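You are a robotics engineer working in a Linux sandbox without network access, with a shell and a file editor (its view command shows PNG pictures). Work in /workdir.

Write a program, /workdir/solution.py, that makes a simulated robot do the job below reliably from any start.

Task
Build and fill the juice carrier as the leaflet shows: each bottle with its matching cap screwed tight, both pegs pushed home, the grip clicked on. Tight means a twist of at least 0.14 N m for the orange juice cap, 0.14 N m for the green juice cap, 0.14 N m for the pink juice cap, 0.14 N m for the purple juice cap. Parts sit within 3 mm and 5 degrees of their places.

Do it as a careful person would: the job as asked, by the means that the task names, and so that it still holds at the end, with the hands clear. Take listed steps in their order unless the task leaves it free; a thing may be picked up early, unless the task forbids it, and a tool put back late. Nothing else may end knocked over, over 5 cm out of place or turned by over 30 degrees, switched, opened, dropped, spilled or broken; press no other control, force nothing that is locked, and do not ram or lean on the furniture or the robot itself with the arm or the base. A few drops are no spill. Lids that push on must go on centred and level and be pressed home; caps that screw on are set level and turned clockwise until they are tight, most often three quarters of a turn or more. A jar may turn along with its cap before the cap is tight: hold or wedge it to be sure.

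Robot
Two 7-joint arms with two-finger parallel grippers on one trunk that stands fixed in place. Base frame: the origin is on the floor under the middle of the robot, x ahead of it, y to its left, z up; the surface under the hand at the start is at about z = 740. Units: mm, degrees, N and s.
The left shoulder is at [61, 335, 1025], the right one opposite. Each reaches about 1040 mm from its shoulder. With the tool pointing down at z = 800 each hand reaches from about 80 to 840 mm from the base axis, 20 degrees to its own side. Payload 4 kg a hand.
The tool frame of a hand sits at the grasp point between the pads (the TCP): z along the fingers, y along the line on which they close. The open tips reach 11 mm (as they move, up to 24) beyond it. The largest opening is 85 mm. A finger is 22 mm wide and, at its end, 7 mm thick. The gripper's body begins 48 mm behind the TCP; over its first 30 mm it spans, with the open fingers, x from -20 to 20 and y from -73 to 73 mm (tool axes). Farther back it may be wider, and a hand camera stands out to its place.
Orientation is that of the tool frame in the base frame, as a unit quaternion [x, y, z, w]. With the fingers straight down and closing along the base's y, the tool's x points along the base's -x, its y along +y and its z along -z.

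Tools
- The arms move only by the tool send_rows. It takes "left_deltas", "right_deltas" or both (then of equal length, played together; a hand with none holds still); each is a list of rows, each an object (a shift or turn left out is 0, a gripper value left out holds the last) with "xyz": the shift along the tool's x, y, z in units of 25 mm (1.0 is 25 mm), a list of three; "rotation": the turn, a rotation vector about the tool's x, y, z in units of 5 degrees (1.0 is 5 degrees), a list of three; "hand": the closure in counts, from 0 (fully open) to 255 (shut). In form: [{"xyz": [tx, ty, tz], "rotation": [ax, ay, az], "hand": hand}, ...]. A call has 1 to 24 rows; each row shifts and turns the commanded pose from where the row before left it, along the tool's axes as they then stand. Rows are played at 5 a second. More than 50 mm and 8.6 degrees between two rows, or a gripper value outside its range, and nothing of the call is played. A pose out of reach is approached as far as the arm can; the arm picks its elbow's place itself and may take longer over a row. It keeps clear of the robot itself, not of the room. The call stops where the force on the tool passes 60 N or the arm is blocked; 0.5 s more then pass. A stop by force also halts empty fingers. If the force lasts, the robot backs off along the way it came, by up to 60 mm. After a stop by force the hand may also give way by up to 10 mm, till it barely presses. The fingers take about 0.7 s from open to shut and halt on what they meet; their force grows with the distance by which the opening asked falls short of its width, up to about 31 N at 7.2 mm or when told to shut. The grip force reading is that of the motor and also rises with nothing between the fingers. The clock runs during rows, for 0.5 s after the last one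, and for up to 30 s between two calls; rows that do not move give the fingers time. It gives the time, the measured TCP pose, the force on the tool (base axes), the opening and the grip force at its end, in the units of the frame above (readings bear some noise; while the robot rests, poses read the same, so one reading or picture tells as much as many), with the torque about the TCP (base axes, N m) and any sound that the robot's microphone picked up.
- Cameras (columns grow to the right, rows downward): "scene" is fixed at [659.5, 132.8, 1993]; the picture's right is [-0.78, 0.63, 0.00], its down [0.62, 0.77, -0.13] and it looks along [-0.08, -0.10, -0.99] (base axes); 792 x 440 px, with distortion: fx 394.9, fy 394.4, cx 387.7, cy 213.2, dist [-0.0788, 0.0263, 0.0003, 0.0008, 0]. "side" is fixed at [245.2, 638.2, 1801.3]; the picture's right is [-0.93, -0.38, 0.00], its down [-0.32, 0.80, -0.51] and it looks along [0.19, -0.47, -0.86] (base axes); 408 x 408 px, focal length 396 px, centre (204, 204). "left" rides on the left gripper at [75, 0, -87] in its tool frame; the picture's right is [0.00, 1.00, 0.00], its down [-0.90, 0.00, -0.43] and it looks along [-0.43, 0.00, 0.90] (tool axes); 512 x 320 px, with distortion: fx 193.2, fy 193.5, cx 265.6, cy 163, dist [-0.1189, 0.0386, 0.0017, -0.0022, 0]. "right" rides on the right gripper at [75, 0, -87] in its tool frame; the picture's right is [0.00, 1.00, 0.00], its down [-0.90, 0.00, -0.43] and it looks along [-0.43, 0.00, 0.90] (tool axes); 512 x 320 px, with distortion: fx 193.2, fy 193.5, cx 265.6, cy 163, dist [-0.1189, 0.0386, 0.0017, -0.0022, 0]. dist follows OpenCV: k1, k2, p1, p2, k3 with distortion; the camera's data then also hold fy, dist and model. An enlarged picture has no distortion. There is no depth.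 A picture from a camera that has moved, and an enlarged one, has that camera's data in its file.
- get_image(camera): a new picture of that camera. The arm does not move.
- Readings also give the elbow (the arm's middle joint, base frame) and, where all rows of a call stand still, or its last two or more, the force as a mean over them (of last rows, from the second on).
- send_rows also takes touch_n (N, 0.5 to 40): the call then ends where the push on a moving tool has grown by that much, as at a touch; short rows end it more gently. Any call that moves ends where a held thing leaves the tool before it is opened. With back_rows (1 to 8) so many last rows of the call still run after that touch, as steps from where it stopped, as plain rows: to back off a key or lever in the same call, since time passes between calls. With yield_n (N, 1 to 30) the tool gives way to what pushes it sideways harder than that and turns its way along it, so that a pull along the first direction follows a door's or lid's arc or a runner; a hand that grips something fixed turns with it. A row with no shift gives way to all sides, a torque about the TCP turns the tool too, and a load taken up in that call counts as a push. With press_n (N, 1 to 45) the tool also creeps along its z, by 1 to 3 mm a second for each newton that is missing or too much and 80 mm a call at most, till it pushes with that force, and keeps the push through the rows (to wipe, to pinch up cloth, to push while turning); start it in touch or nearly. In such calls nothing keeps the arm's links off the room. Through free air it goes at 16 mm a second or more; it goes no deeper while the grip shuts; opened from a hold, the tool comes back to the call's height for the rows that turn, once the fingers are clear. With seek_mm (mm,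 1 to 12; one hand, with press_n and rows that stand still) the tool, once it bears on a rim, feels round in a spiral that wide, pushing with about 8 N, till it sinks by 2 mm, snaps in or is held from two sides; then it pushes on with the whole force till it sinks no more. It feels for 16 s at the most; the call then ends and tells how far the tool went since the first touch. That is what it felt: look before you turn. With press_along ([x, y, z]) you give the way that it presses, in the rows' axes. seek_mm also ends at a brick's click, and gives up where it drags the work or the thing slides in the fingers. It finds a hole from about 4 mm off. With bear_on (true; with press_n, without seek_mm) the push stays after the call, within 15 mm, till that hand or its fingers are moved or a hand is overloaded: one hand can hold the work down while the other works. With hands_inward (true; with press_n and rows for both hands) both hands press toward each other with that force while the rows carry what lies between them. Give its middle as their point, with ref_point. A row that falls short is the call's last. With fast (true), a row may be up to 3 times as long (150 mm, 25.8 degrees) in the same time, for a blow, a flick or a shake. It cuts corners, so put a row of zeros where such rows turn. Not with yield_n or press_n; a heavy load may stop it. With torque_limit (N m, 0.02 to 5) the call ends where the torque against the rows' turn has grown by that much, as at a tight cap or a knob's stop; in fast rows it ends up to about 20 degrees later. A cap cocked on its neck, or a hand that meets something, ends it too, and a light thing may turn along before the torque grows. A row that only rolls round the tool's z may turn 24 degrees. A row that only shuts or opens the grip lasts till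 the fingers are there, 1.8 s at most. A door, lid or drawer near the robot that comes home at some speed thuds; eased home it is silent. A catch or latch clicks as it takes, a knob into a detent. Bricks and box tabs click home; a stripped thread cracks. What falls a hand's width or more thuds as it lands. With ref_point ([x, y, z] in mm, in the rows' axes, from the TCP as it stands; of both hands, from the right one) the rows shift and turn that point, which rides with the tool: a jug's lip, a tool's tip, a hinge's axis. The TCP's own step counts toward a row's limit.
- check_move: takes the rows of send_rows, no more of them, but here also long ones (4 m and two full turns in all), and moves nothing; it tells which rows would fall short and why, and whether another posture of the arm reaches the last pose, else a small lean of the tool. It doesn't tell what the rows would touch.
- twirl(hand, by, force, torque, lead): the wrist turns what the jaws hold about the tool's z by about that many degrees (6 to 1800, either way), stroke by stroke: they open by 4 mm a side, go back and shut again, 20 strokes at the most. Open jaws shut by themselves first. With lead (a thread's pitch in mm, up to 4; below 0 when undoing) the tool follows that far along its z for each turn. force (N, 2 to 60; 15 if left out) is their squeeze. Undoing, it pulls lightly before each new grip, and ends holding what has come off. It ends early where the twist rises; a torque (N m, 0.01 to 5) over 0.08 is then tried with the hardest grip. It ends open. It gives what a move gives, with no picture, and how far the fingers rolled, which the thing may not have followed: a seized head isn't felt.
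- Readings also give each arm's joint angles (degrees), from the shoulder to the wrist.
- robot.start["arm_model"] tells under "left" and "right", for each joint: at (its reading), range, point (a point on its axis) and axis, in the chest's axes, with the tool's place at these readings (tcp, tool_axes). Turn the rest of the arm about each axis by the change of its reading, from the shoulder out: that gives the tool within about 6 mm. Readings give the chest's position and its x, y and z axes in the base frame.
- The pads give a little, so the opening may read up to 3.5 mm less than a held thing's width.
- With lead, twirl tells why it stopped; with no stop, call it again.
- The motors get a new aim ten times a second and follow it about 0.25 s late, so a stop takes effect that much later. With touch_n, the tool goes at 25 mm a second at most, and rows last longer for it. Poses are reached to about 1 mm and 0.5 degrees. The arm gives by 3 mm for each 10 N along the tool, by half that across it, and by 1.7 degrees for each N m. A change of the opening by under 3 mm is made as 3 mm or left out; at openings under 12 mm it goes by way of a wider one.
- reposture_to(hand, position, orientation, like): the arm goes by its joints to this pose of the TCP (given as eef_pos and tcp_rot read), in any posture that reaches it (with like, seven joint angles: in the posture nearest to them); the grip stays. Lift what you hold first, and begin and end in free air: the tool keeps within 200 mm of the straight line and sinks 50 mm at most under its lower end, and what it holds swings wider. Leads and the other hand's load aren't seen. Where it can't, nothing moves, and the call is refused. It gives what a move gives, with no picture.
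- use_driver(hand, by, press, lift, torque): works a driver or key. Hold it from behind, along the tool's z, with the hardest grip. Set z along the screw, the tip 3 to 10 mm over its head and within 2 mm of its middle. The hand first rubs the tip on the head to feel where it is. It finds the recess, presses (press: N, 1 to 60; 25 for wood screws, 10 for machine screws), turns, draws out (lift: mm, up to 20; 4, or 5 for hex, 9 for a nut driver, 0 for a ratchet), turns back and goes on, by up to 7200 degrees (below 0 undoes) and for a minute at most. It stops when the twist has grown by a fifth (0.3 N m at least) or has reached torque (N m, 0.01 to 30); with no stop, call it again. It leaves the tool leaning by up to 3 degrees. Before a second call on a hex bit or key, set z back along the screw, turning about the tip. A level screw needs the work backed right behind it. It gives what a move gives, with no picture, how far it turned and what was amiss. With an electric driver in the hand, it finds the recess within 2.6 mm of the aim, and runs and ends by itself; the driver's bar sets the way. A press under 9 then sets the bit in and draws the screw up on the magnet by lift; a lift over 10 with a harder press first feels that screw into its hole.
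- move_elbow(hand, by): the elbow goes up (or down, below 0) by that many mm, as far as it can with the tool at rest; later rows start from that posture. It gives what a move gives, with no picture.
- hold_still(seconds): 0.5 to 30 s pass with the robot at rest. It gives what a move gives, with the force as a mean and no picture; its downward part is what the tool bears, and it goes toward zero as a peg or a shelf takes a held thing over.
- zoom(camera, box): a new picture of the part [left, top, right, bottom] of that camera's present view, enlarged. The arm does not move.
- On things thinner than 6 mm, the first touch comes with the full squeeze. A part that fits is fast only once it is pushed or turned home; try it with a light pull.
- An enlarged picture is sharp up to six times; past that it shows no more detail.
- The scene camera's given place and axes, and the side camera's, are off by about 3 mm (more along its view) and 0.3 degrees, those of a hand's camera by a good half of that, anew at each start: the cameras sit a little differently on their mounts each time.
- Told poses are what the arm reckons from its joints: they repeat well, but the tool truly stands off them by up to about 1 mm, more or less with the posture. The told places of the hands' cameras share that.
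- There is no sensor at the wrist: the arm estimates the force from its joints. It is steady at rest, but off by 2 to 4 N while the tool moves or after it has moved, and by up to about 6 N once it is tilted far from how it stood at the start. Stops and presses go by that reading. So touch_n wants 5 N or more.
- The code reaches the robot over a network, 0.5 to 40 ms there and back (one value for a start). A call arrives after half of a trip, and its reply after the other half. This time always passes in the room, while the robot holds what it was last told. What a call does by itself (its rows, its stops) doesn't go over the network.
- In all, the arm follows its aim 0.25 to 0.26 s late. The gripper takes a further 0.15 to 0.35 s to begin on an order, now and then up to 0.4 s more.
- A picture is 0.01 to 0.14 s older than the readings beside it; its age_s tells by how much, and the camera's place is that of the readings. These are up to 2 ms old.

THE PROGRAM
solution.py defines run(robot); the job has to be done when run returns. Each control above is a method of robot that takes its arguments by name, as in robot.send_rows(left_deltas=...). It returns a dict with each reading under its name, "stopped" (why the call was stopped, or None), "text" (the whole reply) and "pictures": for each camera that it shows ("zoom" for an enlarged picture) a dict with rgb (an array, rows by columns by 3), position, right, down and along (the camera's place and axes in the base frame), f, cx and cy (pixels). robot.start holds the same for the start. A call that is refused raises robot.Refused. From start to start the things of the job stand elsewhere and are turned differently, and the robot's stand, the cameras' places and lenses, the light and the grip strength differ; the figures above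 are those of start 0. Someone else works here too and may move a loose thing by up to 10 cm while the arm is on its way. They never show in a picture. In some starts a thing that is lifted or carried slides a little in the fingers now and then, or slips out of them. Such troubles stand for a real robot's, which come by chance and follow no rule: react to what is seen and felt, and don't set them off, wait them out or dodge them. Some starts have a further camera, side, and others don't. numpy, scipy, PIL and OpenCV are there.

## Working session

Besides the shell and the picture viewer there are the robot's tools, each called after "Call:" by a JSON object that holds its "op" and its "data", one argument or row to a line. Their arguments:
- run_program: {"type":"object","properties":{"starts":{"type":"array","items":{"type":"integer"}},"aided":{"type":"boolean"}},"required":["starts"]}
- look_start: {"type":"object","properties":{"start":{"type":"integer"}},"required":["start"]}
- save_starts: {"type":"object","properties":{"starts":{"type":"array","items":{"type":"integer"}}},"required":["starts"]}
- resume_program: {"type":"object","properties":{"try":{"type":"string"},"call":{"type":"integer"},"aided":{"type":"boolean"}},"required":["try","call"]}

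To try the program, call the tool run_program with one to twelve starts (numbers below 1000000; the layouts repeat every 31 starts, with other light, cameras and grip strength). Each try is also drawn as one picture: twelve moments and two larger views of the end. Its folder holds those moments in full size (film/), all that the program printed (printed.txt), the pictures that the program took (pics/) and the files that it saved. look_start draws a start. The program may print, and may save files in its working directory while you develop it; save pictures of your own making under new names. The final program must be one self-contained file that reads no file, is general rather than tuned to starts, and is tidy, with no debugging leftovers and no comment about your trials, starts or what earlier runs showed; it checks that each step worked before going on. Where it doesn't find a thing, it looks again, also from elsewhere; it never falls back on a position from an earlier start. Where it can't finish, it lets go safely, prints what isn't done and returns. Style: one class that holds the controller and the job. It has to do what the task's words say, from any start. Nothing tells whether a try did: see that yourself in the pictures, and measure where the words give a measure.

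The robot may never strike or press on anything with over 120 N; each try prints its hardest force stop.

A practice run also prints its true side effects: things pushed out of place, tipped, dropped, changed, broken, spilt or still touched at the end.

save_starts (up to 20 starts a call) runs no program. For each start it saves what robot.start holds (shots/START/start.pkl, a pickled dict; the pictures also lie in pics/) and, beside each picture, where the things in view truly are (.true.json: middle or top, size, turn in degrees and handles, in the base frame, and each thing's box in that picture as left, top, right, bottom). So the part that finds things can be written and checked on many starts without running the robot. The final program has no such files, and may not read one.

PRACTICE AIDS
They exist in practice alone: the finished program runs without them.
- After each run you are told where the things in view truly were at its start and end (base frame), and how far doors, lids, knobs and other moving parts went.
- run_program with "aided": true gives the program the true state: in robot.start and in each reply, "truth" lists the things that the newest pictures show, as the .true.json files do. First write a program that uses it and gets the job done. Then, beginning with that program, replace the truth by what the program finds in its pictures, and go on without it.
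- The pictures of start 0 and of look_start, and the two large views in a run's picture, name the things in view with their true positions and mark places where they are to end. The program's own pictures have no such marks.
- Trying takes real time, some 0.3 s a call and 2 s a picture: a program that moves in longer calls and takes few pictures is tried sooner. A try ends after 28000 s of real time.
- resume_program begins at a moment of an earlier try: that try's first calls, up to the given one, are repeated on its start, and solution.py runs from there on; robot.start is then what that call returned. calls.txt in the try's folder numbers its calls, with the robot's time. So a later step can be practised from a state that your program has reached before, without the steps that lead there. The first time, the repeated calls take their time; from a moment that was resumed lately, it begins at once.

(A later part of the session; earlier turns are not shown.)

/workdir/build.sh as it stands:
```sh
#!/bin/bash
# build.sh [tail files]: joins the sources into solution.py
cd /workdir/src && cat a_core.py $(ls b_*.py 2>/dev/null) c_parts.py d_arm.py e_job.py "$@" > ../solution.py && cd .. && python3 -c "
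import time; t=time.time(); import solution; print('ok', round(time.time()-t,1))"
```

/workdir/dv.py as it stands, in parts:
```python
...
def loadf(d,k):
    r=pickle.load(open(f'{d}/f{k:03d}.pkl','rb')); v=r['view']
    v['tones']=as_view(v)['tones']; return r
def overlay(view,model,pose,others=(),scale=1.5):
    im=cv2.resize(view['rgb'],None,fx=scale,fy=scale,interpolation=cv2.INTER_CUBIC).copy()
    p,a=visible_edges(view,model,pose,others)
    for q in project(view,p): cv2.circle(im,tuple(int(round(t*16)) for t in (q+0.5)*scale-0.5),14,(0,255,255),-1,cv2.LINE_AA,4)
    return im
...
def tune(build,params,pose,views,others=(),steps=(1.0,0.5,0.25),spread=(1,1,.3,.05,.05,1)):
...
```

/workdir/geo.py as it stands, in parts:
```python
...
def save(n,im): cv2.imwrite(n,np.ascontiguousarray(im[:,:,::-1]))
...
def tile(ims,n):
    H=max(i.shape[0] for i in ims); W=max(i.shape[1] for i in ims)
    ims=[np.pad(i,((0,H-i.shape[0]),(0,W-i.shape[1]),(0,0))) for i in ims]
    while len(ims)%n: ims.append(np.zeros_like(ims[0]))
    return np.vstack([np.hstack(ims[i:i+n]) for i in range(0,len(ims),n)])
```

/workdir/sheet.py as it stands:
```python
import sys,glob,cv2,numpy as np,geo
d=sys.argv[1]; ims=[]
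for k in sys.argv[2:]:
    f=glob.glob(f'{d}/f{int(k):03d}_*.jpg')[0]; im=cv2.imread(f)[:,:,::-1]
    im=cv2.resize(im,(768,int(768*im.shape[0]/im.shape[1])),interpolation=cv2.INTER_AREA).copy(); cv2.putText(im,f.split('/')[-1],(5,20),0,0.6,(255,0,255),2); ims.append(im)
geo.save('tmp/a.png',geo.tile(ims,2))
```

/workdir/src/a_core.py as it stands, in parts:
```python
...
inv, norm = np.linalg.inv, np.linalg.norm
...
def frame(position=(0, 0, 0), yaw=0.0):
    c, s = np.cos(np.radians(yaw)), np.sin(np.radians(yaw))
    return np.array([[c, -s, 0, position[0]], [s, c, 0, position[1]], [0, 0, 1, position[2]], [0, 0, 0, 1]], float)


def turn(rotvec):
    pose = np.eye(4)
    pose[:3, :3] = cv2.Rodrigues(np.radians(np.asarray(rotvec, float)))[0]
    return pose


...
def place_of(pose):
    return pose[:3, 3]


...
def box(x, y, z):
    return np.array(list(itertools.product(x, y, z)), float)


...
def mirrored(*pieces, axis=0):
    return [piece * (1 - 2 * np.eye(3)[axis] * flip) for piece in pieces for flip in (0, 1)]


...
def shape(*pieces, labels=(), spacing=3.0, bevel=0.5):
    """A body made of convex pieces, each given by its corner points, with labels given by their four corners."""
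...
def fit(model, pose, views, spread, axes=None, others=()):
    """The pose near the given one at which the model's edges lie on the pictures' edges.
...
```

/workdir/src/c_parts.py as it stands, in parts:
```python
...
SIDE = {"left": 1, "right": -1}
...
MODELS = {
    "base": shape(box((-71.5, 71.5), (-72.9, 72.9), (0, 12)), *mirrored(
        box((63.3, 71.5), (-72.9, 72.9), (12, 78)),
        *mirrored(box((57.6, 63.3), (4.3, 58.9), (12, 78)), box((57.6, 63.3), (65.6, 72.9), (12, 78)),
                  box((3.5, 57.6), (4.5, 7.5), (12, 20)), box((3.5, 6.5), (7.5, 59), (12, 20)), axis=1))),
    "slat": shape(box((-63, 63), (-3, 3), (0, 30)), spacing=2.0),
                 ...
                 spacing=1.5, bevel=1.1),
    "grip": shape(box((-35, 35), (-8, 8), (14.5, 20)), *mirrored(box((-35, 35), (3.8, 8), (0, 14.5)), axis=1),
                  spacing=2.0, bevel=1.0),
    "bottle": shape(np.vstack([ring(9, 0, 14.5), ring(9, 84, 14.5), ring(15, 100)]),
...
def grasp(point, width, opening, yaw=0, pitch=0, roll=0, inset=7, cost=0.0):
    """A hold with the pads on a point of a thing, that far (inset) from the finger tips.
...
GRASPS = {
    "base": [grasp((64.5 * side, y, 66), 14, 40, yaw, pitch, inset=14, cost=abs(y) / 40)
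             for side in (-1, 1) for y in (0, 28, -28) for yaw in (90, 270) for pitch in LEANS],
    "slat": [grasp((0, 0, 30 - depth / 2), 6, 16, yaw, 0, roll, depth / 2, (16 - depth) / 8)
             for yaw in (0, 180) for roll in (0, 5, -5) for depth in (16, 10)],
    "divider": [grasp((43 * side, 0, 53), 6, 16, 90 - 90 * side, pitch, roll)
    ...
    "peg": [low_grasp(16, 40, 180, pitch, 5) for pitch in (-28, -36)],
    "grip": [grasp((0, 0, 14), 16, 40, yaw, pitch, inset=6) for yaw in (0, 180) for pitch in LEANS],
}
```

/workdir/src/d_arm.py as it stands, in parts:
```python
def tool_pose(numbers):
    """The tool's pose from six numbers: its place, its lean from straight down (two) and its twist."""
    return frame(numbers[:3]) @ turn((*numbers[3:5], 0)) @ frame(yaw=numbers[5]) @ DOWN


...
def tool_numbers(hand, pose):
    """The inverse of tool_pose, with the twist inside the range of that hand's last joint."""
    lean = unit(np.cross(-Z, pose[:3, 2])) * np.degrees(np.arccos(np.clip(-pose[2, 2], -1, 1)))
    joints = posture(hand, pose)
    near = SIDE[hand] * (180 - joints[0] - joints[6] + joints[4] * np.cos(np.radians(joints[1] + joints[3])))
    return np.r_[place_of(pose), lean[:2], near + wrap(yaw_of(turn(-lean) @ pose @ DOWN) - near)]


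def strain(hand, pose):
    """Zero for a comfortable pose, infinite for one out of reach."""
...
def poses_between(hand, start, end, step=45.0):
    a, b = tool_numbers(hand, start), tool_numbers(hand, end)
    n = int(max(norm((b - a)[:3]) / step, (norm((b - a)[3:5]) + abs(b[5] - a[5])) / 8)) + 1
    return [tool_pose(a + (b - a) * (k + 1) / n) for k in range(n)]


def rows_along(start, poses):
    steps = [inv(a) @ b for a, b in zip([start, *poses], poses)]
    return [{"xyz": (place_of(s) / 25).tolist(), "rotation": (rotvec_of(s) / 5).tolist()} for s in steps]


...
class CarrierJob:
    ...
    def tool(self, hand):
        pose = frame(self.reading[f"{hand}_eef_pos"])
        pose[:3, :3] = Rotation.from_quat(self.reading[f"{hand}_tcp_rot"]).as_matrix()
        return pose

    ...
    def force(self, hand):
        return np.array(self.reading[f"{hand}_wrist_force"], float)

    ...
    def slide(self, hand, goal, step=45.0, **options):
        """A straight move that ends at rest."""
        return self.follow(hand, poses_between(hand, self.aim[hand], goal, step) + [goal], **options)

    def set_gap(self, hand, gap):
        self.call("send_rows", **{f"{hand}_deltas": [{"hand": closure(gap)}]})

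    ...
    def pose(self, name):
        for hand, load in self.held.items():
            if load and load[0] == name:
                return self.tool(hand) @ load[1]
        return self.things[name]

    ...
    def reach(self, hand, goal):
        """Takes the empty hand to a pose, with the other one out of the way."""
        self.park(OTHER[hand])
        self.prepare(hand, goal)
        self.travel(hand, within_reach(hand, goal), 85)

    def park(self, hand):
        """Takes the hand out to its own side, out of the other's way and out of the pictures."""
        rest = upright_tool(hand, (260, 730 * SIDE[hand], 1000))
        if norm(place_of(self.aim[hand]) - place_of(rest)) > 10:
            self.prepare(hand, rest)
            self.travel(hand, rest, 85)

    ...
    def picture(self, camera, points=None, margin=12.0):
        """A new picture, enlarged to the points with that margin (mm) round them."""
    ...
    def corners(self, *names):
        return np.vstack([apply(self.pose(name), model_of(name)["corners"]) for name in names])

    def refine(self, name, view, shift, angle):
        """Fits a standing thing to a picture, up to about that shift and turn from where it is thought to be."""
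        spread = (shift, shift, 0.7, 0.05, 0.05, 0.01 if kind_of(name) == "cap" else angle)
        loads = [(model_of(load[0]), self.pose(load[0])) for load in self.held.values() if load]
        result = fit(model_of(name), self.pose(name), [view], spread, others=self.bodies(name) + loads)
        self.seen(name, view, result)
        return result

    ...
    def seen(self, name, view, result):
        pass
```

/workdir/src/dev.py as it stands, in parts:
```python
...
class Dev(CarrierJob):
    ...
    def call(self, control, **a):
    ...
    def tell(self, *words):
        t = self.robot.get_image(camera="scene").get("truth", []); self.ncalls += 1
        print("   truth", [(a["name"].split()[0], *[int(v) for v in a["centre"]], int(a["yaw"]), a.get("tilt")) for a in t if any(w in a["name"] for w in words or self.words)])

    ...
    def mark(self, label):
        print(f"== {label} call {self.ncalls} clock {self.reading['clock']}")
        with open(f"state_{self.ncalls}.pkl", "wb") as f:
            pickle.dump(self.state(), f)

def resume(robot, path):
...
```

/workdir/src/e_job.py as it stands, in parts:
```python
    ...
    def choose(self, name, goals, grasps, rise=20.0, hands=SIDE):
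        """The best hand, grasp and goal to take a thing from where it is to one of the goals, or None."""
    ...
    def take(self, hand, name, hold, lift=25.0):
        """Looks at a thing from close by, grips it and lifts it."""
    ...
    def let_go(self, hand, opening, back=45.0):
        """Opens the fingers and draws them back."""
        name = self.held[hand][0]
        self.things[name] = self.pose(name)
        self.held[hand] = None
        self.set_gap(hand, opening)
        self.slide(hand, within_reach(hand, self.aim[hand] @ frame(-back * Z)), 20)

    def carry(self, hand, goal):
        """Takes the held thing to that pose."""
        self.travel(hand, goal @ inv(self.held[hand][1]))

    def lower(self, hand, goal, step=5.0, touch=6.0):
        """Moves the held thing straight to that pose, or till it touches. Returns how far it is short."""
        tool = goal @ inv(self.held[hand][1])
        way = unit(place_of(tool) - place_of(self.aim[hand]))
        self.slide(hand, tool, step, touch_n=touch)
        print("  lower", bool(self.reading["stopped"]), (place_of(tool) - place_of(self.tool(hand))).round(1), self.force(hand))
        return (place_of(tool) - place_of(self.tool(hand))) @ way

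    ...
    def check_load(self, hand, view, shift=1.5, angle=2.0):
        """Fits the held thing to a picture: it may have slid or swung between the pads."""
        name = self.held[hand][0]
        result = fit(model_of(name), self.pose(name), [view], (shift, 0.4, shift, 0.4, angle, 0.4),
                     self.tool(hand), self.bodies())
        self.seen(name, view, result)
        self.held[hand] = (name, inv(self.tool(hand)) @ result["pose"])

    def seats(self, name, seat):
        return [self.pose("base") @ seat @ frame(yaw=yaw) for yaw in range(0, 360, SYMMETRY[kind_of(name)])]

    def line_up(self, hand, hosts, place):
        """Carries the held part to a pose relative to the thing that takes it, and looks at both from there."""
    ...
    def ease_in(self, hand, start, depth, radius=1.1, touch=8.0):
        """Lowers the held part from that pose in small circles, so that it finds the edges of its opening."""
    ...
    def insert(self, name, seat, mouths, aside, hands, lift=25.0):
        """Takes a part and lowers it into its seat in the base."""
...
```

```bash
cd /workdir && tail -3 runs/026_start0/calls.txt && cat > src/x.py <<'EOF'

def run(robot):
    j = resume(robot, "/workdir/runs/026_start0/state_371.pkl")
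    j.words = ("base", "handle", "peg")
    base = j.pose("base")
    outward = {h: base[:3, 0] * SIDE[h] for h in SIDE}
    for d in (-20, -20, -15, 25, 45):
        rows = {}
        for hand in SIDE:
            goal = frame(d * outward[hand]) @ j.aim[hand]
            rows[f"{hand}_deltas"] = rows_along(j.aim[hand], poses_between(hand, j.aim[hand], goal, 4))
            j.aim[hand] = goal
        r = j.call("send_rows", **rows)
        print(d, [round(j.force(h) @ outward[h], 1) for h in SIDE])
    j.tell()
    for hand in SIDE: j.slide(hand, j.aim[hand] @ frame(-60 * Z))
    j.things["grip"] = frame((647, 138.7, 740), 139.2)
    j.mark("squeezed")
    name = "grip"
    hand, hold, goal, cost = j.choose(name, j.seats(name, frame(182.5 * Z)), GRASPS["grip"], 30)
    print(hand, cost, tool_numbers(hand, goal @ hold["pose"]).round())
    seat = inv(j.pose("base")) @ goal
    j.take(hand, name, hold)
    j.line_up(hand, ["base", "handle"], inv(j.pose("handle")) @ goal @ frame((0, 25, 24)))
    goal = j.pose("handle") @ frame(-12 * Z) @ seat
    j.carry(hand, goal @ frame(24 * Z))
    j.mark("grip above")
    j.ease_in(hand, goal @ frame(17 * Z), 6, 0.8)
    for d in range(10, -9, -2):
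        j.call("send_rows", **{hand + "_deltas": rows_along(j.aim[hand], [goal @ frame(d * Z) @ inv(j.held[hand][1])])})
        j.aim[hand] = goal @ frame(d * Z) @ inv(j.held[hand][1])
        print(d, j.force(hand), place_of(inv(goal) @ j.pose(name)).round(1))
    j.check_load(hand, j.picture(hand, j.corners(name), 20))
    j.mark("grip on")
EOF
./build.sh dev.py x.py
```

```text
389 869.4 s send_rows
390 870.1 s send_rows
391 870.1 s get_image
ok 1.0
```

Call:
{"op": "resume_program", "data": {
  "try": "026_start0",
  "call": 371,
  "aided": true
}}

```text
start 0: the program ran to its end; ended at 899 s after 31 calls; force stops 0; side effects: cr grip is still touched; picture: runs/027_start0/film.png
truly, at the start (base frame, mm): carrier base middle [422.0, -170.0, 779.0], turned -35.0 degrees; plain slat middle [633.0, 298.0, 767.0], turned -101.0 degrees; green slat middle [598.0, 304.0, 767.0], turned -101.0 degrees; plain slat middle [702.0, 284.0, 767.0], turned -101.0 degrees; green slat middle [667.0, 291.0, 767.0], turned -101.0 degrees; cross divider middle [736.0, 278.0, 782.0], turned -101.0 degrees; handle board middle [775.0, 270.0, 844.0], turned -101.0 degrees; locking peg middle [556.0, 567.0, 748.0], turned 132.0 degrees; locking peg middle [511.0, 270.0, 748.0], turned -5.0 degrees; mango juice bottle middle [533.0, 94.0, 799.0], turned -21.0 degrees; lime juice bottle middle [693.0, 60.0, 799.0], turned -17.0 degrees; guava juice bottle middle [769.0, -467.0, 799.0], turned 80.0 degrees; grape juice bottle middle [690.0, -120.0, 799.0], turned 160.0 degrees; orange juice cap middle [571.0, -277.0, 747.0], turned -49.0 degrees; green juice cap middle [694.0, -192.0, 747.0], turned 100.0 degrees; pink juice cap middle [697.0, -333.0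, 747.0], turned 83.0 degrees
truly, at the end (base frame, mm): carrier base middle [437.0, -63.0, 779.0], turned 72.0 degrees; plain slat middle [377.0, -43.0, 767.0], turned -108.0 degrees; green slat middle [377.0, -44.0, 797.0], turned -108.0 degrees; plain slat middle [496.0, -83.0, 767.0], turned -108.0 degrees; green slat middle [496.0, -82.0, 797.0], turned -109.0 degrees; cross divider middle [437.0, -63.0, 782.0], turned 162.0 degrees; handle board middle [438.0, -63.0, 844.0], turned -108.0 degrees; locking peg middle [415.0, -130.0, 799.0], turned -108.0 degrees; locking peg middle [459.0, 4.0, 800.0], turned 72.0 degrees; mango juice bottle middle [458.0, -103.0, 811.0], turned 71.0 degrees; lime juice bottle middle [480.0, -43.0, 811.0], turned 71.0 degrees; guava juice bottle middle [414.0, -22.0, 811.0], turned 71.0 degrees; grape juice bottle middle [395.0, -83.0, 811.0], turned 160.0 degrees; orange juice cap middle [458.0, -103.0, 865.0], turned 12.0 degrees; green juice cap middle [480.0, -43.0, 865.0], turned -169.0 degrees; pink juice cap middle [414.0, -22.0, 865.0], turned 102.0 degrees
-20 [np.float64(2.8), np.float64(7.2)]
-20 [np.float64(13.1), np.float64(19.7)]
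-15 [np.float64(33.4), np.float64(42.7)]
25 [np.float64(1.0), np.float64(1.4)]
45 [np.float64(-3.0), np.float64(0.2)]
   truth [('carrier', 437, -63, 779, 72, 0), ('handle', 437, -63, 844, -108, 0), ('locking', 415, -130, 799, -108, 0), ('locking', 459, 4, 800, 72, 1)]
== squeezed call 379 clock 867.8
left 0.0 [436. -63. 954.  -0.  -0.  71.]
  f081 grip: sup 0.48/116 at [647.2 139.3 740.1] yaw 139.2 d [ 0.2 -0.6  0.1] [ 0. -0.  0.]
gripped grip 17.9 [-1.1 -0.2  1.1] [ 0.6 -0.3  0.5]
lifted grip 17.9 [-0.7  1.1  0. ]
  f082 base: sup 0.86/167 at [437.2 -63.5 739.5] yaw 71.6 d [ 0.2 -1.2 -0.1] [ 0.  -0.   0.2]
  f083 handle: sup 0.78/120 at [437.6 -63.8 751.6] yaw 71.6 d [-0.1 -0.5  0.1] [ 0.  -0.  -0.1]
  f084 grip: sup 0.62/118 at [412.1 -56.3 945.4] yaw 71.6 d [-0.3  0.3  0.2] [ 0.1  0.1 -0.1]
== grip above call 389 clock 887.8
  ease True [-2.1 -0.1  0.6] [ 0.1 -0.5 -6.1]
10 [-1.8 -0.1  0.7] [ 0.3 -0.4  9.8]
8 [-1.8  0.1  0.7] [ 0.2 -0.6  7.4]
6 [-1.9  0.3  1. ] [ 0.2 -0.8  4.9]
4 [-1.7  0.4  1.3] [ 0.  -0.6  3.9]
2 [-1.7  0.4  1.7] [ 0.1 -0.5  2. ]
0 [-2.   0.7  4.6] [ 0.  -0.2  1.7]
-2 [-2.3  1.   7.4] [-0.2 -0.1  1.5]
-4 [-2.1  1.4 10.5] [-0.3 -0.7  1.5]
-6 [-2.7  2.1 11.4] [-0.8 -1.5  0. ]
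-8 [-2.2  1.8 13.3] [-0.8 -1.5  0. ]
  f085 grip: sup 0.61/98 at [438.2 -65.  922.8] yaw 71.6 d [-0.3  0.3  0.6] [ 0.1  0.4 -0.1]
== grip on call 402 clock 898.8
```

```bash
cd /workdir && python3 sheet.py runs/027_start0 81 83 84 85; python3 - <<'EOF'
import json,glob
print(open('/workdir/runs/027_start0/calls.txt').read()[-600:])
EOF
```

```text
75 862.6 s send_rows
376 865.5 s send_rows
377 865.5 s get_image
378 866.7 s send_rows
379 867.8 s send_rows
380 871.5 s send_rows
381 875.9 s send_rows
382 875.9 s zoom
383 877.4 s send_rows
384 879.7 s send_rows
385 881.0 s send_rows
386 882.3 s send_rows
387 886.7 s send_rows
388 886.7 s zoom
389 887.8 s send_rows
390 888.7 s send_rows
391 891.7 s send_rows
392 892.4 s send_rows
393 893.1 s send_rows
394 893.8 s send_rows
395 894.5 s send_rows
396 895.2 s send_rows
397 895.9 s send_rows
398 896.6 s send_rows
399 897.4 s send_rows
400 898.1 s send_rows
401 898.8 s send_rows
402 898.8 s zoom
```

View /workdir/tmp/a.png

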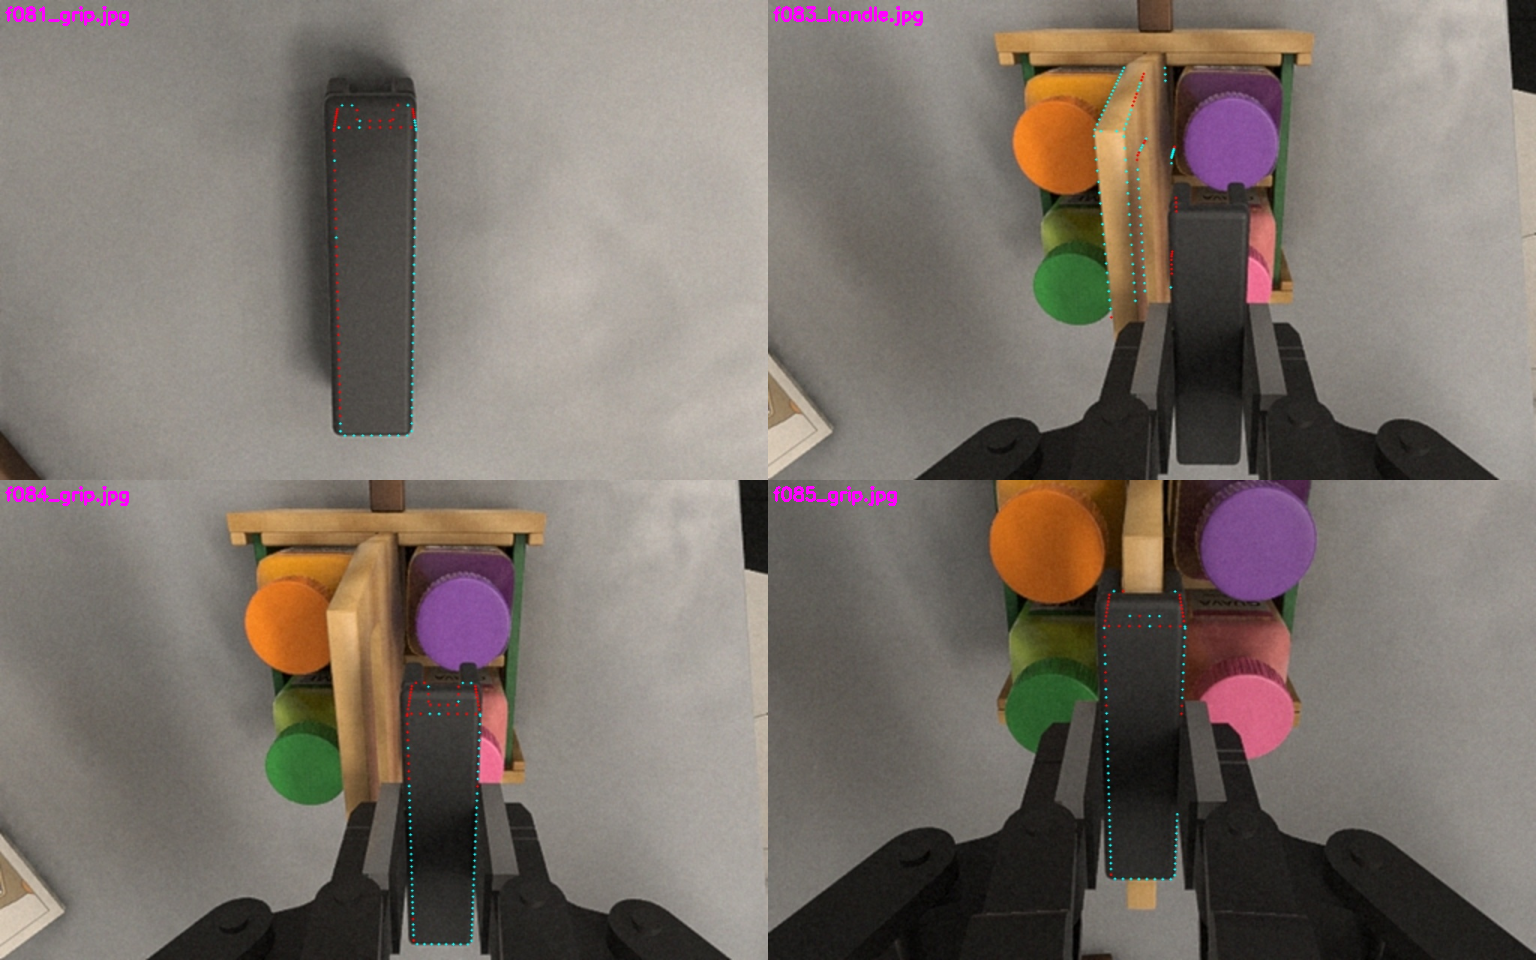

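```bash
cd /workdir && cat shots/*/pics/000_*.true.json | python3 -c "
import sys,re
s=sys.stdin.read()
import json
dec=json.JSONDecoder(); i=0; seen={}
while i<len(s):
    while i<len(s) and s[i].isspace(): i+=1
    if i>=len(s): break
    o,i=dec.raw_decode(s,i)
    for t in (o if isinstance(o,list) else o.get('things',[])):
        seen.setdefault(t['name'],t)
for k,t in seen.items(): print(k,t)
"; python3 - <<'EOF'
import sys; sys.path.insert(0,'/workdir')
from dv import *
ims=[]
for d,k in (('015',32),('015',33),('015',34),('027',81)):
    r=loadf(f'/workdir/runs/{d}_start0',k); v=r['view']
    im=np.clip((v['rgb']/255.)**0.55*255,0,255).astype(np.uint8)
    ims.append(overlay({**v,'rgb':im},MODELS['grip'],r['new']))
geo.save('/workdir/tmp/a.png',geo.tile(ims,2))
EOF
```

```text
carrier base {'name': 'carrier base', 'centre': [422.0, -170.0, 779.0], 'size': [143.0, 146.0, 78.0], 'yaw': -35.0, 'tilt': 0, 'foot_top_z': [740.0, 818.0], 'box': [42, 39, 176, 167]}
plain slat {'name': 'plain slat', 'centre': [633.0, 298.0, 767.0], 'size': [126.0, 6.0, 30.0], 'yaw': -101.0, 'tilt': 0, 'foot_top_z': [752.0, 782.0], 'box': [320, 192, 375, 211]}
green slat {'name': 'green slat', 'centre': [598.0, 304.0, 767.0], 'size': [126.0, 6.0, 30.0], 'yaw': -101.0, 'tilt': 0, 'foot_top_z': [752.0, 782.0], 'box': [325, 179, 381, 198]}
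cross divider {'name': 'cross divider', 'centre': [736.0, 278.0, 782.0], 'size': [116.0, 6.0, 60.0], 'yaw': -101.0, 'tilt': 0, 'foot_top_z': [752.0, 812.0], 'box': [308, 226, 341, 251]}
handle board {'name': 'handle board', 'centre': [775.0, 270.0, 844.0], 'size': [126.0, 8.0, 185.0], 'yaw': -101.0, 'tilt': 0, 'foot_top_z': [752.0, 937.0], 'box': [300, 236, 357, 311]}
locking peg {'name': 'locking peg', 'centre': [556.0, 567.0, 748.0], 'size': [38.0, 16.0, 16.0], 'yaw': 132.0, 'tilt': 0, 'foot_top_z': [740.0, 756.0], 'box': [449, 160, 469, 173]}
mango juice bottle {'name': 'mango juice bottle', 'centre': [533.0, 94.0, 799.0], 'size': [48.0, 48.0, 118.0], 'yaw': -21.0, 'tilt': 0, 'foot_top_z': [740.0, 858.0], 'box': [241, 144, 273, 193]}
lime juice bottle {'name': 'lime juice bottle', 'centre': [693.0, 60.0, 799.0], 'size': [48.0, 48.0, 118.0], 'yaw': -17.0, 'tilt': 0, 'foot_top_z': [740.0, 858.0], 'box': [229, 206, 257, 258]}
guava juice bottle {'name': 'guava juice bottle', 'centre': [769.0, -467.0, 799.0], 'size': [48.0, 48.0, 118.0], 'yaw': 80.0, 'tilt': 0, 'foot_top_z': [740.0, 858.0], 'box': [-4, 225, 76, 280]}
grape juice bottle {'name': 'grape juice bottle', 'centre': [690.0, -120.0, 799.0], 'size': [48.0, 48.0, 118.0], 'yaw': 160.0, 'tilt': 0, 'foot_top_z': [740.0, 858.0], 'box': [149, 203, 172, 235]}
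orange juice cap {'name': 'orange juice cap', 'centre': [571.0, -277.0, 747.0], 'size': [37.0, 37.0, 14.0], 'yaw': -49.0, 'tilt': 0, 'foot_top_z': [740.0, 754.0], 'box': [91, 164, 111, 180]}
green juice cap {'name': 'green juice cap', 'centre': [694.0, -192.0, 747.0], 'size': [37.0, 37.0, 14.0], 'yaw': 100.0, 'tilt': 0, 'foot_top_z': [740.0, 754.0], 'box': [140, 207, 157, 222]}
pink juice cap {'name': 'pink juice cap', 'centre': [697.0, -333.0, 747.0], 'size': [37.0, 37.0, 14.0], 'yaw': 83.0, 'tilt': 0, 'foot_top_z': [740.0, 754.0], 'box': [90, 206, 108, 221]}
```

View /workdir/tmp/a.png

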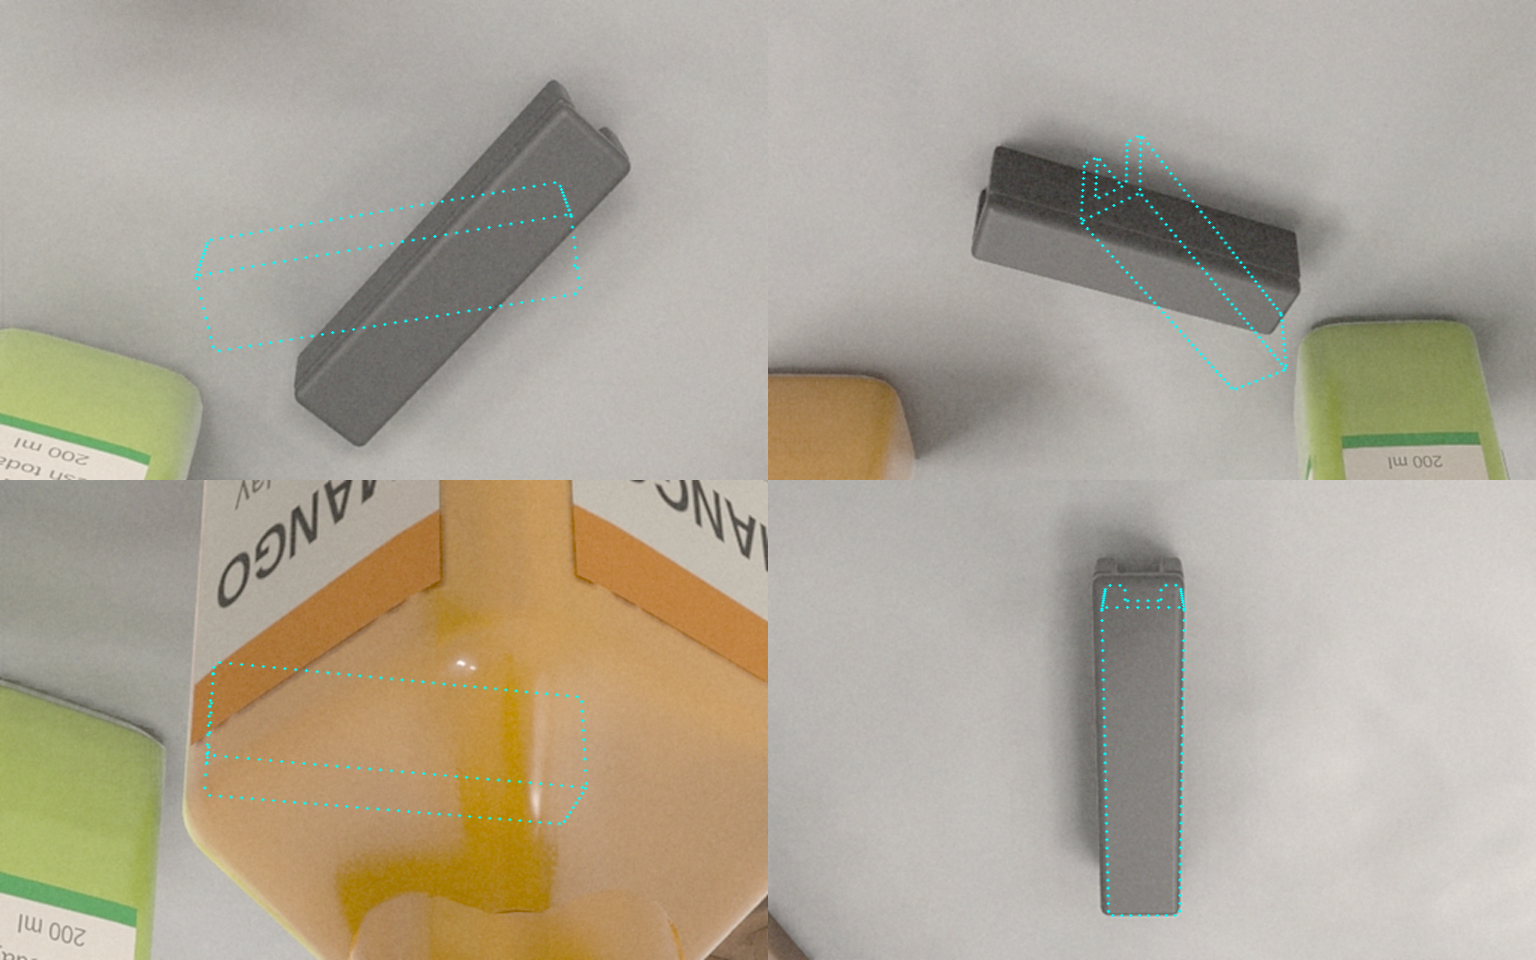

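```bash
cd /workdir && python3 - <<'EOF'
import sys; sys.path.insert(0,'/workdir')
from dv import *
R=[loadf(f'/workdir/runs/{d}_start0',k) for d,k in (('015',32),('015',33),('027',81))]
views=[r['view'] for r in R]
def build(L,W,H,L2,W2,G,D,bev):
    return shape(box((-L,L),(-W,W),(D,H)),*mirrored(box((-L2,L2),(G,W2),(0,D)),axis=1),spacing=1.5,bevel=bev)
pose=R[2]['new']
p=dict(L=38,W=9,H=20,L2=38,W2=9,G=4.2,D=13,bev=1.2)
pose=fit(build(**p),pose,views,(3,1,.3,.05,.05,1))['pose']
p,pose=tune(build,p,pose,views,steps=(1,1,0.5,0.5,0.25))
ims=[]
for v in views:
    im=np.clip((v['rgb']/255.)**0.55*255,0,255).astype(np.uint8)
    q=fit(build(**p),pose,[v],(1,1,.3,.05,.05,1)); print(q['support'],place_of(q['pose']))
    ims.append(overlay({**v,'rgb':im},build(**p),pose))
r=loadf('/workdir/runs/027_start0',84); v=r['view']; tool=v['covers'][0][1]
q=fit(build(**p),r['new'],[v],(3,.4,1.5,.4,2,.4),tool); print(q['support'],place_of(inv(r['new'])@q['pose']))
ims.append(overlay({**v,'rgb':np.clip((v['rgb']/255.)**0.55*255,0,255).astype(np.uint8)},build(**p),q['pose']))
geo.save('/workdir/tmp/a.png',geo.tile(ims,2))
EOF
```

```text
0.694 {'L': 38, 'W': 9, 'H': 20, 'L2': 38, 'W2': 9, 'G': 5.2, 'D': 15, 'bev': 1.2} [649.7 137.6 740.1] 139.2
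0.695 {'L': 38, 'W': 9, 'H': 20, 'L2': 38, 'W2': 9, 'G': 5.2, 'D': 15, 'bev': 1.2} [649.7 137.6 740.1] 139.2
0.648 {'L': 38, 'W': 9, 'H': 20, 'L2': 38, 'W2': 9, 'G': 4.7, 'D': 15, 'bev': 1.2} [649.7 137.6 740.1] 139.2
0.648 {'L': 38, 'W': 9, 'H': 20, 'L2': 38, 'W2': 9, 'G': 4.7, 'D': 15, 'bev': 1.7} [649.7 137.6 740.1] 139.2
0.622 {'L': 38, 'W': 9, 'H': 20.5, 'L2': 38, 'W2': 9, 'G': 4.7, 'D': 15, 'bev': 1.7} [649.7 137.7 739.9] 139.2
0.9569377990430622 [649.53523991 137.69020884 739.76133435]
0.7416267942583732 [649.85088433 137.46612797 739.85579005]
0.8472222222222222 [649.95643524 138.11392224 739.79870751]
0.9186991869918699 [-1.60087711 -0.58035613 -1.50657617]
```

View /workdir/tmp/a.png

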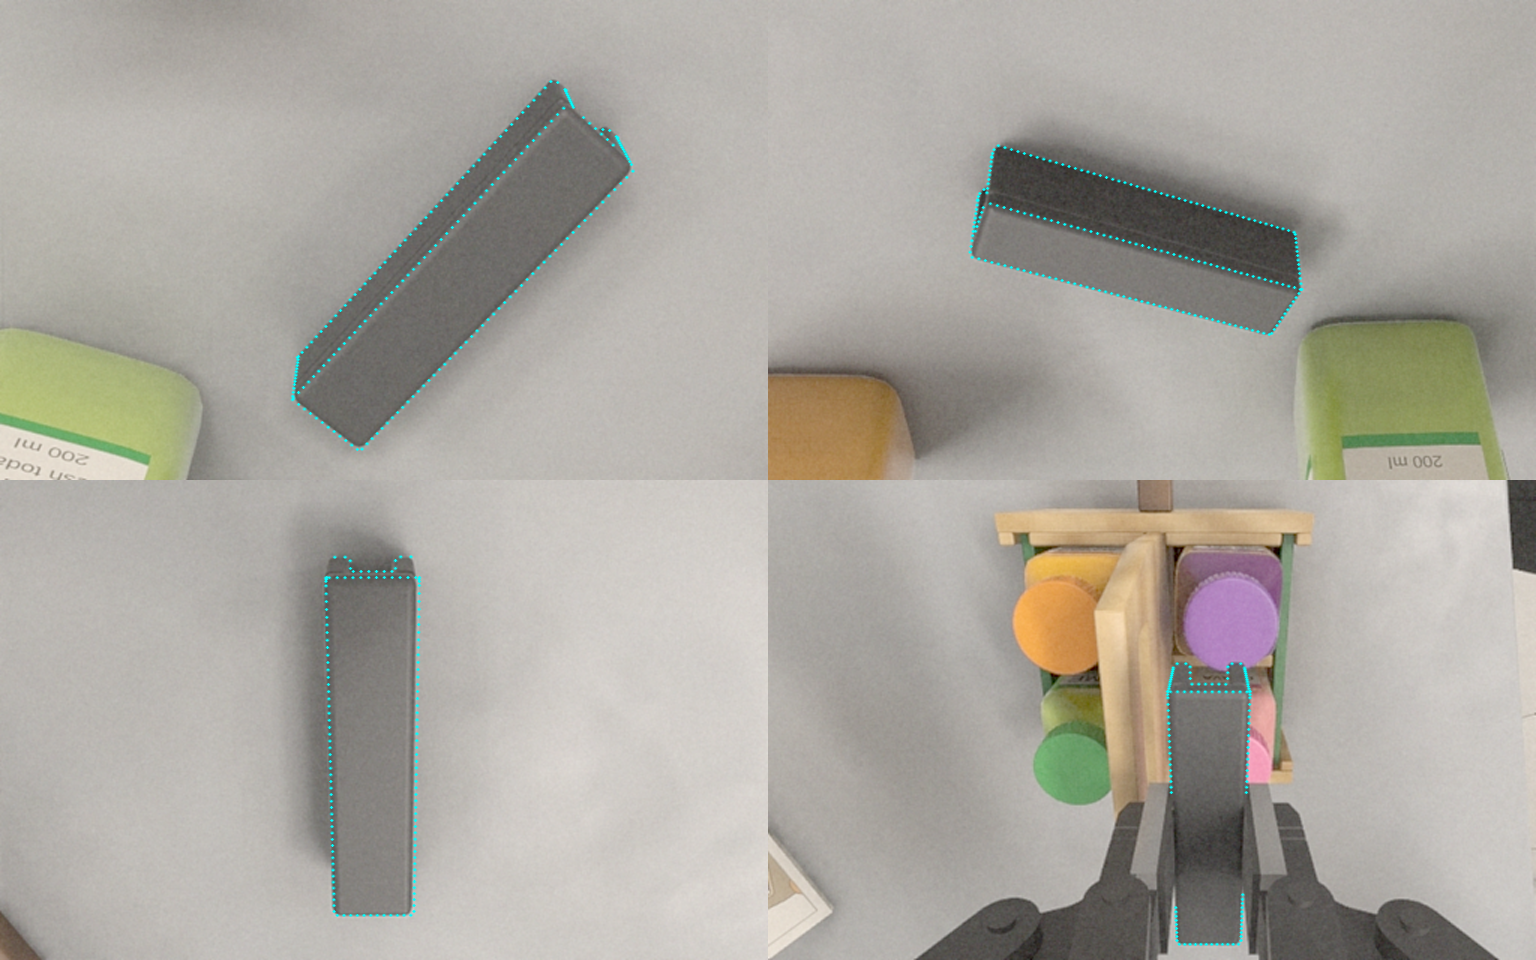

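```bash
cd /workdir && grep -il -E "click|sound|thud" runs/*/printed.txt; python3 - <<'EOF'
s=open('src/c_parts.py').read()
s=s.replace('''shape(box((-35, 35), (-8, 8), (14.5, 20)), *mirrored(box((-35, 35), (3.8, 8), (0, 14.5)), axis=1),
                  spacing=2.0, bevel=1.0)''','''shape(box((-38, 38), (-9, 9), (14, 20)), *mirrored(box((-38, 38), (4.5, 9), (0, 14)), axis=1),
                  spacing=2.0, bevel=1.4)''').replace("grasp((0, 0, 14), 16, 40, yaw, pitch, inset=6)","grasp((0, 0, 14), 18, 42, yaw, pitch, inset=6)")
open('src/c_parts.py','w').write(s)
EOF
cat > src/x.py <<'EOF'

def run(robot):
    j = resume(robot, "/workdir/runs/027_start0/state_379.pkl")
    j.words = ("base", "handle", "peg")
    name = "grip"
    hand, hold, goal, cost = j.choose(name, j.seats(name, frame(183 * Z)), GRASPS["grip"], 30)
    seat = inv(j.pose("base")) @ goal
    j.take(hand, name, hold)
    j.line_up(hand, ["base", "handle"], inv(j.pose("handle")) @ goal @ frame((0, 25, 24)))
    goal = j.pose("handle") @ frame(-12 * Z) @ seat
    j.carry(hand, goal @ frame(24 * Z))
    j.ease_in(hand, goal @ frame(17 * Z), 6, 0.8)
    j.lower(hand, goal @ frame(-2 * Z), 2, 7)
    j.let_go(hand, 28, 30)
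    j.set_gap(hand, 0)
    j.mark("grip on")
    pusher = goal @ grasp((0, 0, 20), 0, 0, inset=0)["pose"]
    pusher = min((pusher, pusher @ frame(yaw=180)), key=lambda p: strain(hand, p))
    j.slide(hand, frame(6 * Z) @ pusher)
    for d in range(4, -32, -2):
        r = j.call("send_rows", **{hand + "_deltas": rows_along(j.aim[hand], [frame(d * Z) @ pusher])})
        j.aim[hand] = frame(d * Z) @ pusher
        print(d, j.force(hand), (place_of(j.tool(hand)) - place_of(pusher)).round(1))
        if j.force(hand)[2] > 48: break
    print(r["text"], r.keys())
    j.slide(hand, frame(70 * Z) @ pusher, gap=85)
    j.refine("grip", j.picture(hand, j.corners("grip"), 20), 2, 2)
    j.park("left"); j.park("right")
    j.reach("right", tool_pose([430, -260, 900, 0, 0, -90 - 180]) @ turn(-20 * Y))
    j.picture("right", j.corners("base", "handle"), 20)
    j.reach("right", tool_pose([640, -130, 900, 0, 0, -18]))
    j.picture("right")
    j.park("right")
EOF
./build.sh dev.py x.py
```

```text
ok 0.8
```

Call:
{"op": "resume_program", "data": {
  "try": "027_start0",
  "call": 379,
  "aided": true
}}

```text
start 0: the program ran to its end; ended at 939 s after 46 calls; force stops 0; side effects: none; picture: runs/028_start0/film.png
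truly, at the start (base frame, mm): carrier base middle [422.0, -170.0, 779.0], turned -35.0 degrees; plain slat middle [633.0, 298.0, 767.0], turned -101.0 degrees; green slat middle [598.0, 304.0, 767.0], turned -101.0 degrees; plain slat middle [702.0, 284.0, 767.0], turned -101.0 degrees; green slat middle [667.0, 291.0, 767.0], turned -101.0 degrees; cross divider middle [736.0, 278.0, 782.0], turned -101.0 degrees; handle board middle [775.0, 270.0, 844.0], turned -101.0 degrees; locking peg middle [556.0, 567.0, 748.0], turned 132.0 degrees; locking peg middle [511.0, 270.0, 748.0], turned -5.0 degrees; mango juice bottle middle [533.0, 94.0, 799.0], turned -21.0 degrees; lime juice bottle middle [693.0, 60.0, 799.0], turned -17.0 degrees; guava juice bottle middle [769.0, -467.0, 799.0], turned 80.0 degrees; grape juice bottle middle [690.0, -120.0, 799.0], turned 160.0 degrees; orange juice cap middle [571.0, -277.0, 747.0], turned -49.0 degrees; green juice cap middle [694.0, -192.0, 747.0], turned 100.0 degrees; pink juice cap middle [697.0, -333.0, 747.0], turned 83.0 degrees
truly, at the end (base frame, mm): carrier base middle [437.0, -63.0, 779.0], turned 72.0 degrees; plain slat middle [377.0, -44.0, 767.0], turned -108.0 degrees; green slat middle [377.0, -44.0, 797.0], turned -108.0 degrees; plain slat middle [496.0, -83.0, 767.0], turned -108.0 degrees; green slat middle [496.0, -83.0, 797.0], turned -109.0 degrees; cross divider middle [437.0, -63.0, 782.0], turned 162.0 degrees; handle board middle [437.0, -64.0, 844.0], turned -108.0 degrees; locking peg middle [416.0, -130.0, 799.0], turned -108.0 degrees; locking peg middle [459.0, 3.0, 800.0], turned 72.0 degrees; mango juice bottle middle [459.0, -103.0, 811.0], turned 71.0 degrees; lime juice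 bottle middle [480.0, -43.0, 811.0], turned 71.0 degrees; guava juice bottle middle [414.0, -22.0, 811.0], turned 71.0 degrees; grape juice bottle middle [395.0, -84.0, 811.0], turned 160.0 degrees; orange juice cap middle [459.0, -103.0, 865.0], turned 12.0 degrees; green juice cap middle [480.0, -43.0, 865.0], turned -169.0 degrees; pink juice cap middle [414.0, -22.0, 865.0], turned 102.0 degrees
 17.9 [-2.2 -0.9 -1.1]
  f082 base: sup 0.88/169 at [437.3 -63.5 739.5] yaw 71.6 d [ 0.3 -1.4 -0.2] [ 0.  -0.   0.1]
  f083 handle: sup 0.70/120 at [437.6 -63.8 751.6] yaw 71.7 d [-0.2 -0.4  0.1] [ 0.  -0.   0.1]
  f084 grip: sup 0.84/96 at [412.8 -54.4 946.1] yaw 71.5 d [ 0.8 -0.3 -0.7] [-0.1 -0.4  0.1]
  ease True [-1.6 -0.6  0.7] [-0.6 -0.4 -6. ]
  lower False [-0.8  0.2 -1.7] [-1.8  1.3  4.8]
== grip on call 395 clock 898.0
4 [-0.9 -0.5  0.7] [ 0.4 -0.4  3.4]
2 [-1.  -0.4  2.1] [ 0.5 -0.4  1.8]
0 [-1.1 -0.1  4.8] [ 0.8 -0.5  1.7]
-2 [-0.9 -0.3  7.8] [ 0.8 -0.5  1.6]
-4 [-1.  -0.8 10.7] [ 0.6 -0.4  1.5]
-6 [-1.1 -0.3 13.1] [ 1.1 -0.9  1.5]
-8 [-1.5  0.1 16.1] [ 1.2 -0.9  1.4]
-10 [-2.   0.7 19.3] [ 1.3 -1.   1.3]
   [405] None ['heard: snap'] [[38.8, 36.1, -13.3, 71.5, 8.3, 72.6, 55.9]]
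-12 [-1.4  1.8 21.1] [ 1.4 -0.7  0.6]
-14 [-2.   2.6 23.9] [ 1.5 -0.7  0.5]
-16 [-2.4  3.1 27. ] [ 1.7 -0.8  0.5]
-18 [-1.9  2.9 29.3] [ 1.7 -0.8  0.5]
-20 [-2.4  3.5 32.5] [ 1.9 -0.9  0.5]
-22 [-3.   4.3 35.5] [ 1.9 -0.9  0.5]
-24 [-3.4  4.6 38.4] [ 2.2 -1.1  0.5]
-26 [-4.2  5.7 41.4] [ 2.4 -1.2  0.5]
-28 [-3.5  5.1 44. ] [ 2.3 -1.2  0.5]
-30 [-4.2  5.7 47. ] [ 2.3 -1.2  0.5]
clock: 911.8
left_eef_pos: [439.7, -64.8, 967.0]
left_tcp_rot: [-0.589, 0.808, -0.013, 0.004]
left_wrist_force: [-4.2, 5.7, 47.0]
left_moment: [0.58, -0.06, 0.02]
left_finger_gap: 0.0
left_gripper_force: 20.8
left_joint angles: [38.8, 35.7, -13.3, 72.3, 8.6, 71.4, 55.7]
left_elbow: [254.0, 181.1, 1367.2]
right_eef_pos: [258.8, -729.5, 1002.0]
right_tcp_rot: [0.912, -0.41, 0.0, 0.001]
right_wrist_force: [0.6, -0.6, -1.9]
right_moment: [-0.04, -0.14, -0.33]
right_finger_gap: 85.1
right_gripper_force: 0.2
right_joint angles: [-33.5, 24.5, 44.4, 89.9, -17.5, 72.8, 32.1]
right_elbow: [205.0, -435.0, 1406.0]
left joints allow a turn about the tool's z of: [150.0, -270.0]
chest position: [-0.6, 0.2, 1024.8]
chest axes: [[1.0, 0.0, 0.0008], [0.0, 1.0, -0.0003], [-0.0008, 0.0003, 1.0]] dict_keys(['stopped', 'text', 'clock', 'left_eef_pos', 'left_tcp_rot', 'left_wrist_force', 'left_moment', 'left_finger_gap', 'left_gripper_force', 'left_joint angles', 'left_elbow', 'right_eef_pos', 'right_tcp_rot', 'right_wrist_force', 'right_moment', 'right_finger_gap', 'right_gripper_force', 'right_joint angles', 'right_elbow', "left joints allow a turn about the tool's z of", 'chest position', 'chest axes', 'truth', 'pictures'])
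  f085 grip: sup 0.82/113 at [437.3 -64.3 922.3] yaw 71.8 d [-0.8  0.7 -0. ] [-0.   0.   0.2]
```

```bash
cd /workdir && grep -n "heard" runs/*/printed.txt | cut -c1-200; ls runs/028_start0/pics; python3 -c "
import geo,cv2,glob
fs=sorted(glob.glob('runs/028_start0/pics/*.png'))[-3:]
ims=[cv2.imread(f)[:,:,::-1] for f in fs]
geo.save('tmp/a.png',geo.tile([cv2.resize(i,(768,480)) for i in ims],2))"
```

```text
runs/028_start0/printed.txt:18:   [405] None ['heard: snap'] [[38.8, 36.1, -13.3, 71.5, 8.3, 72.6, 55.9]]
448_zoom.json
448_zoom.png
454_zoom.json
454_zoom.png
483_zoom.json
483_zoom.png
487_zoom.json
487_zoom.png
490_right.json
490_right.png
```

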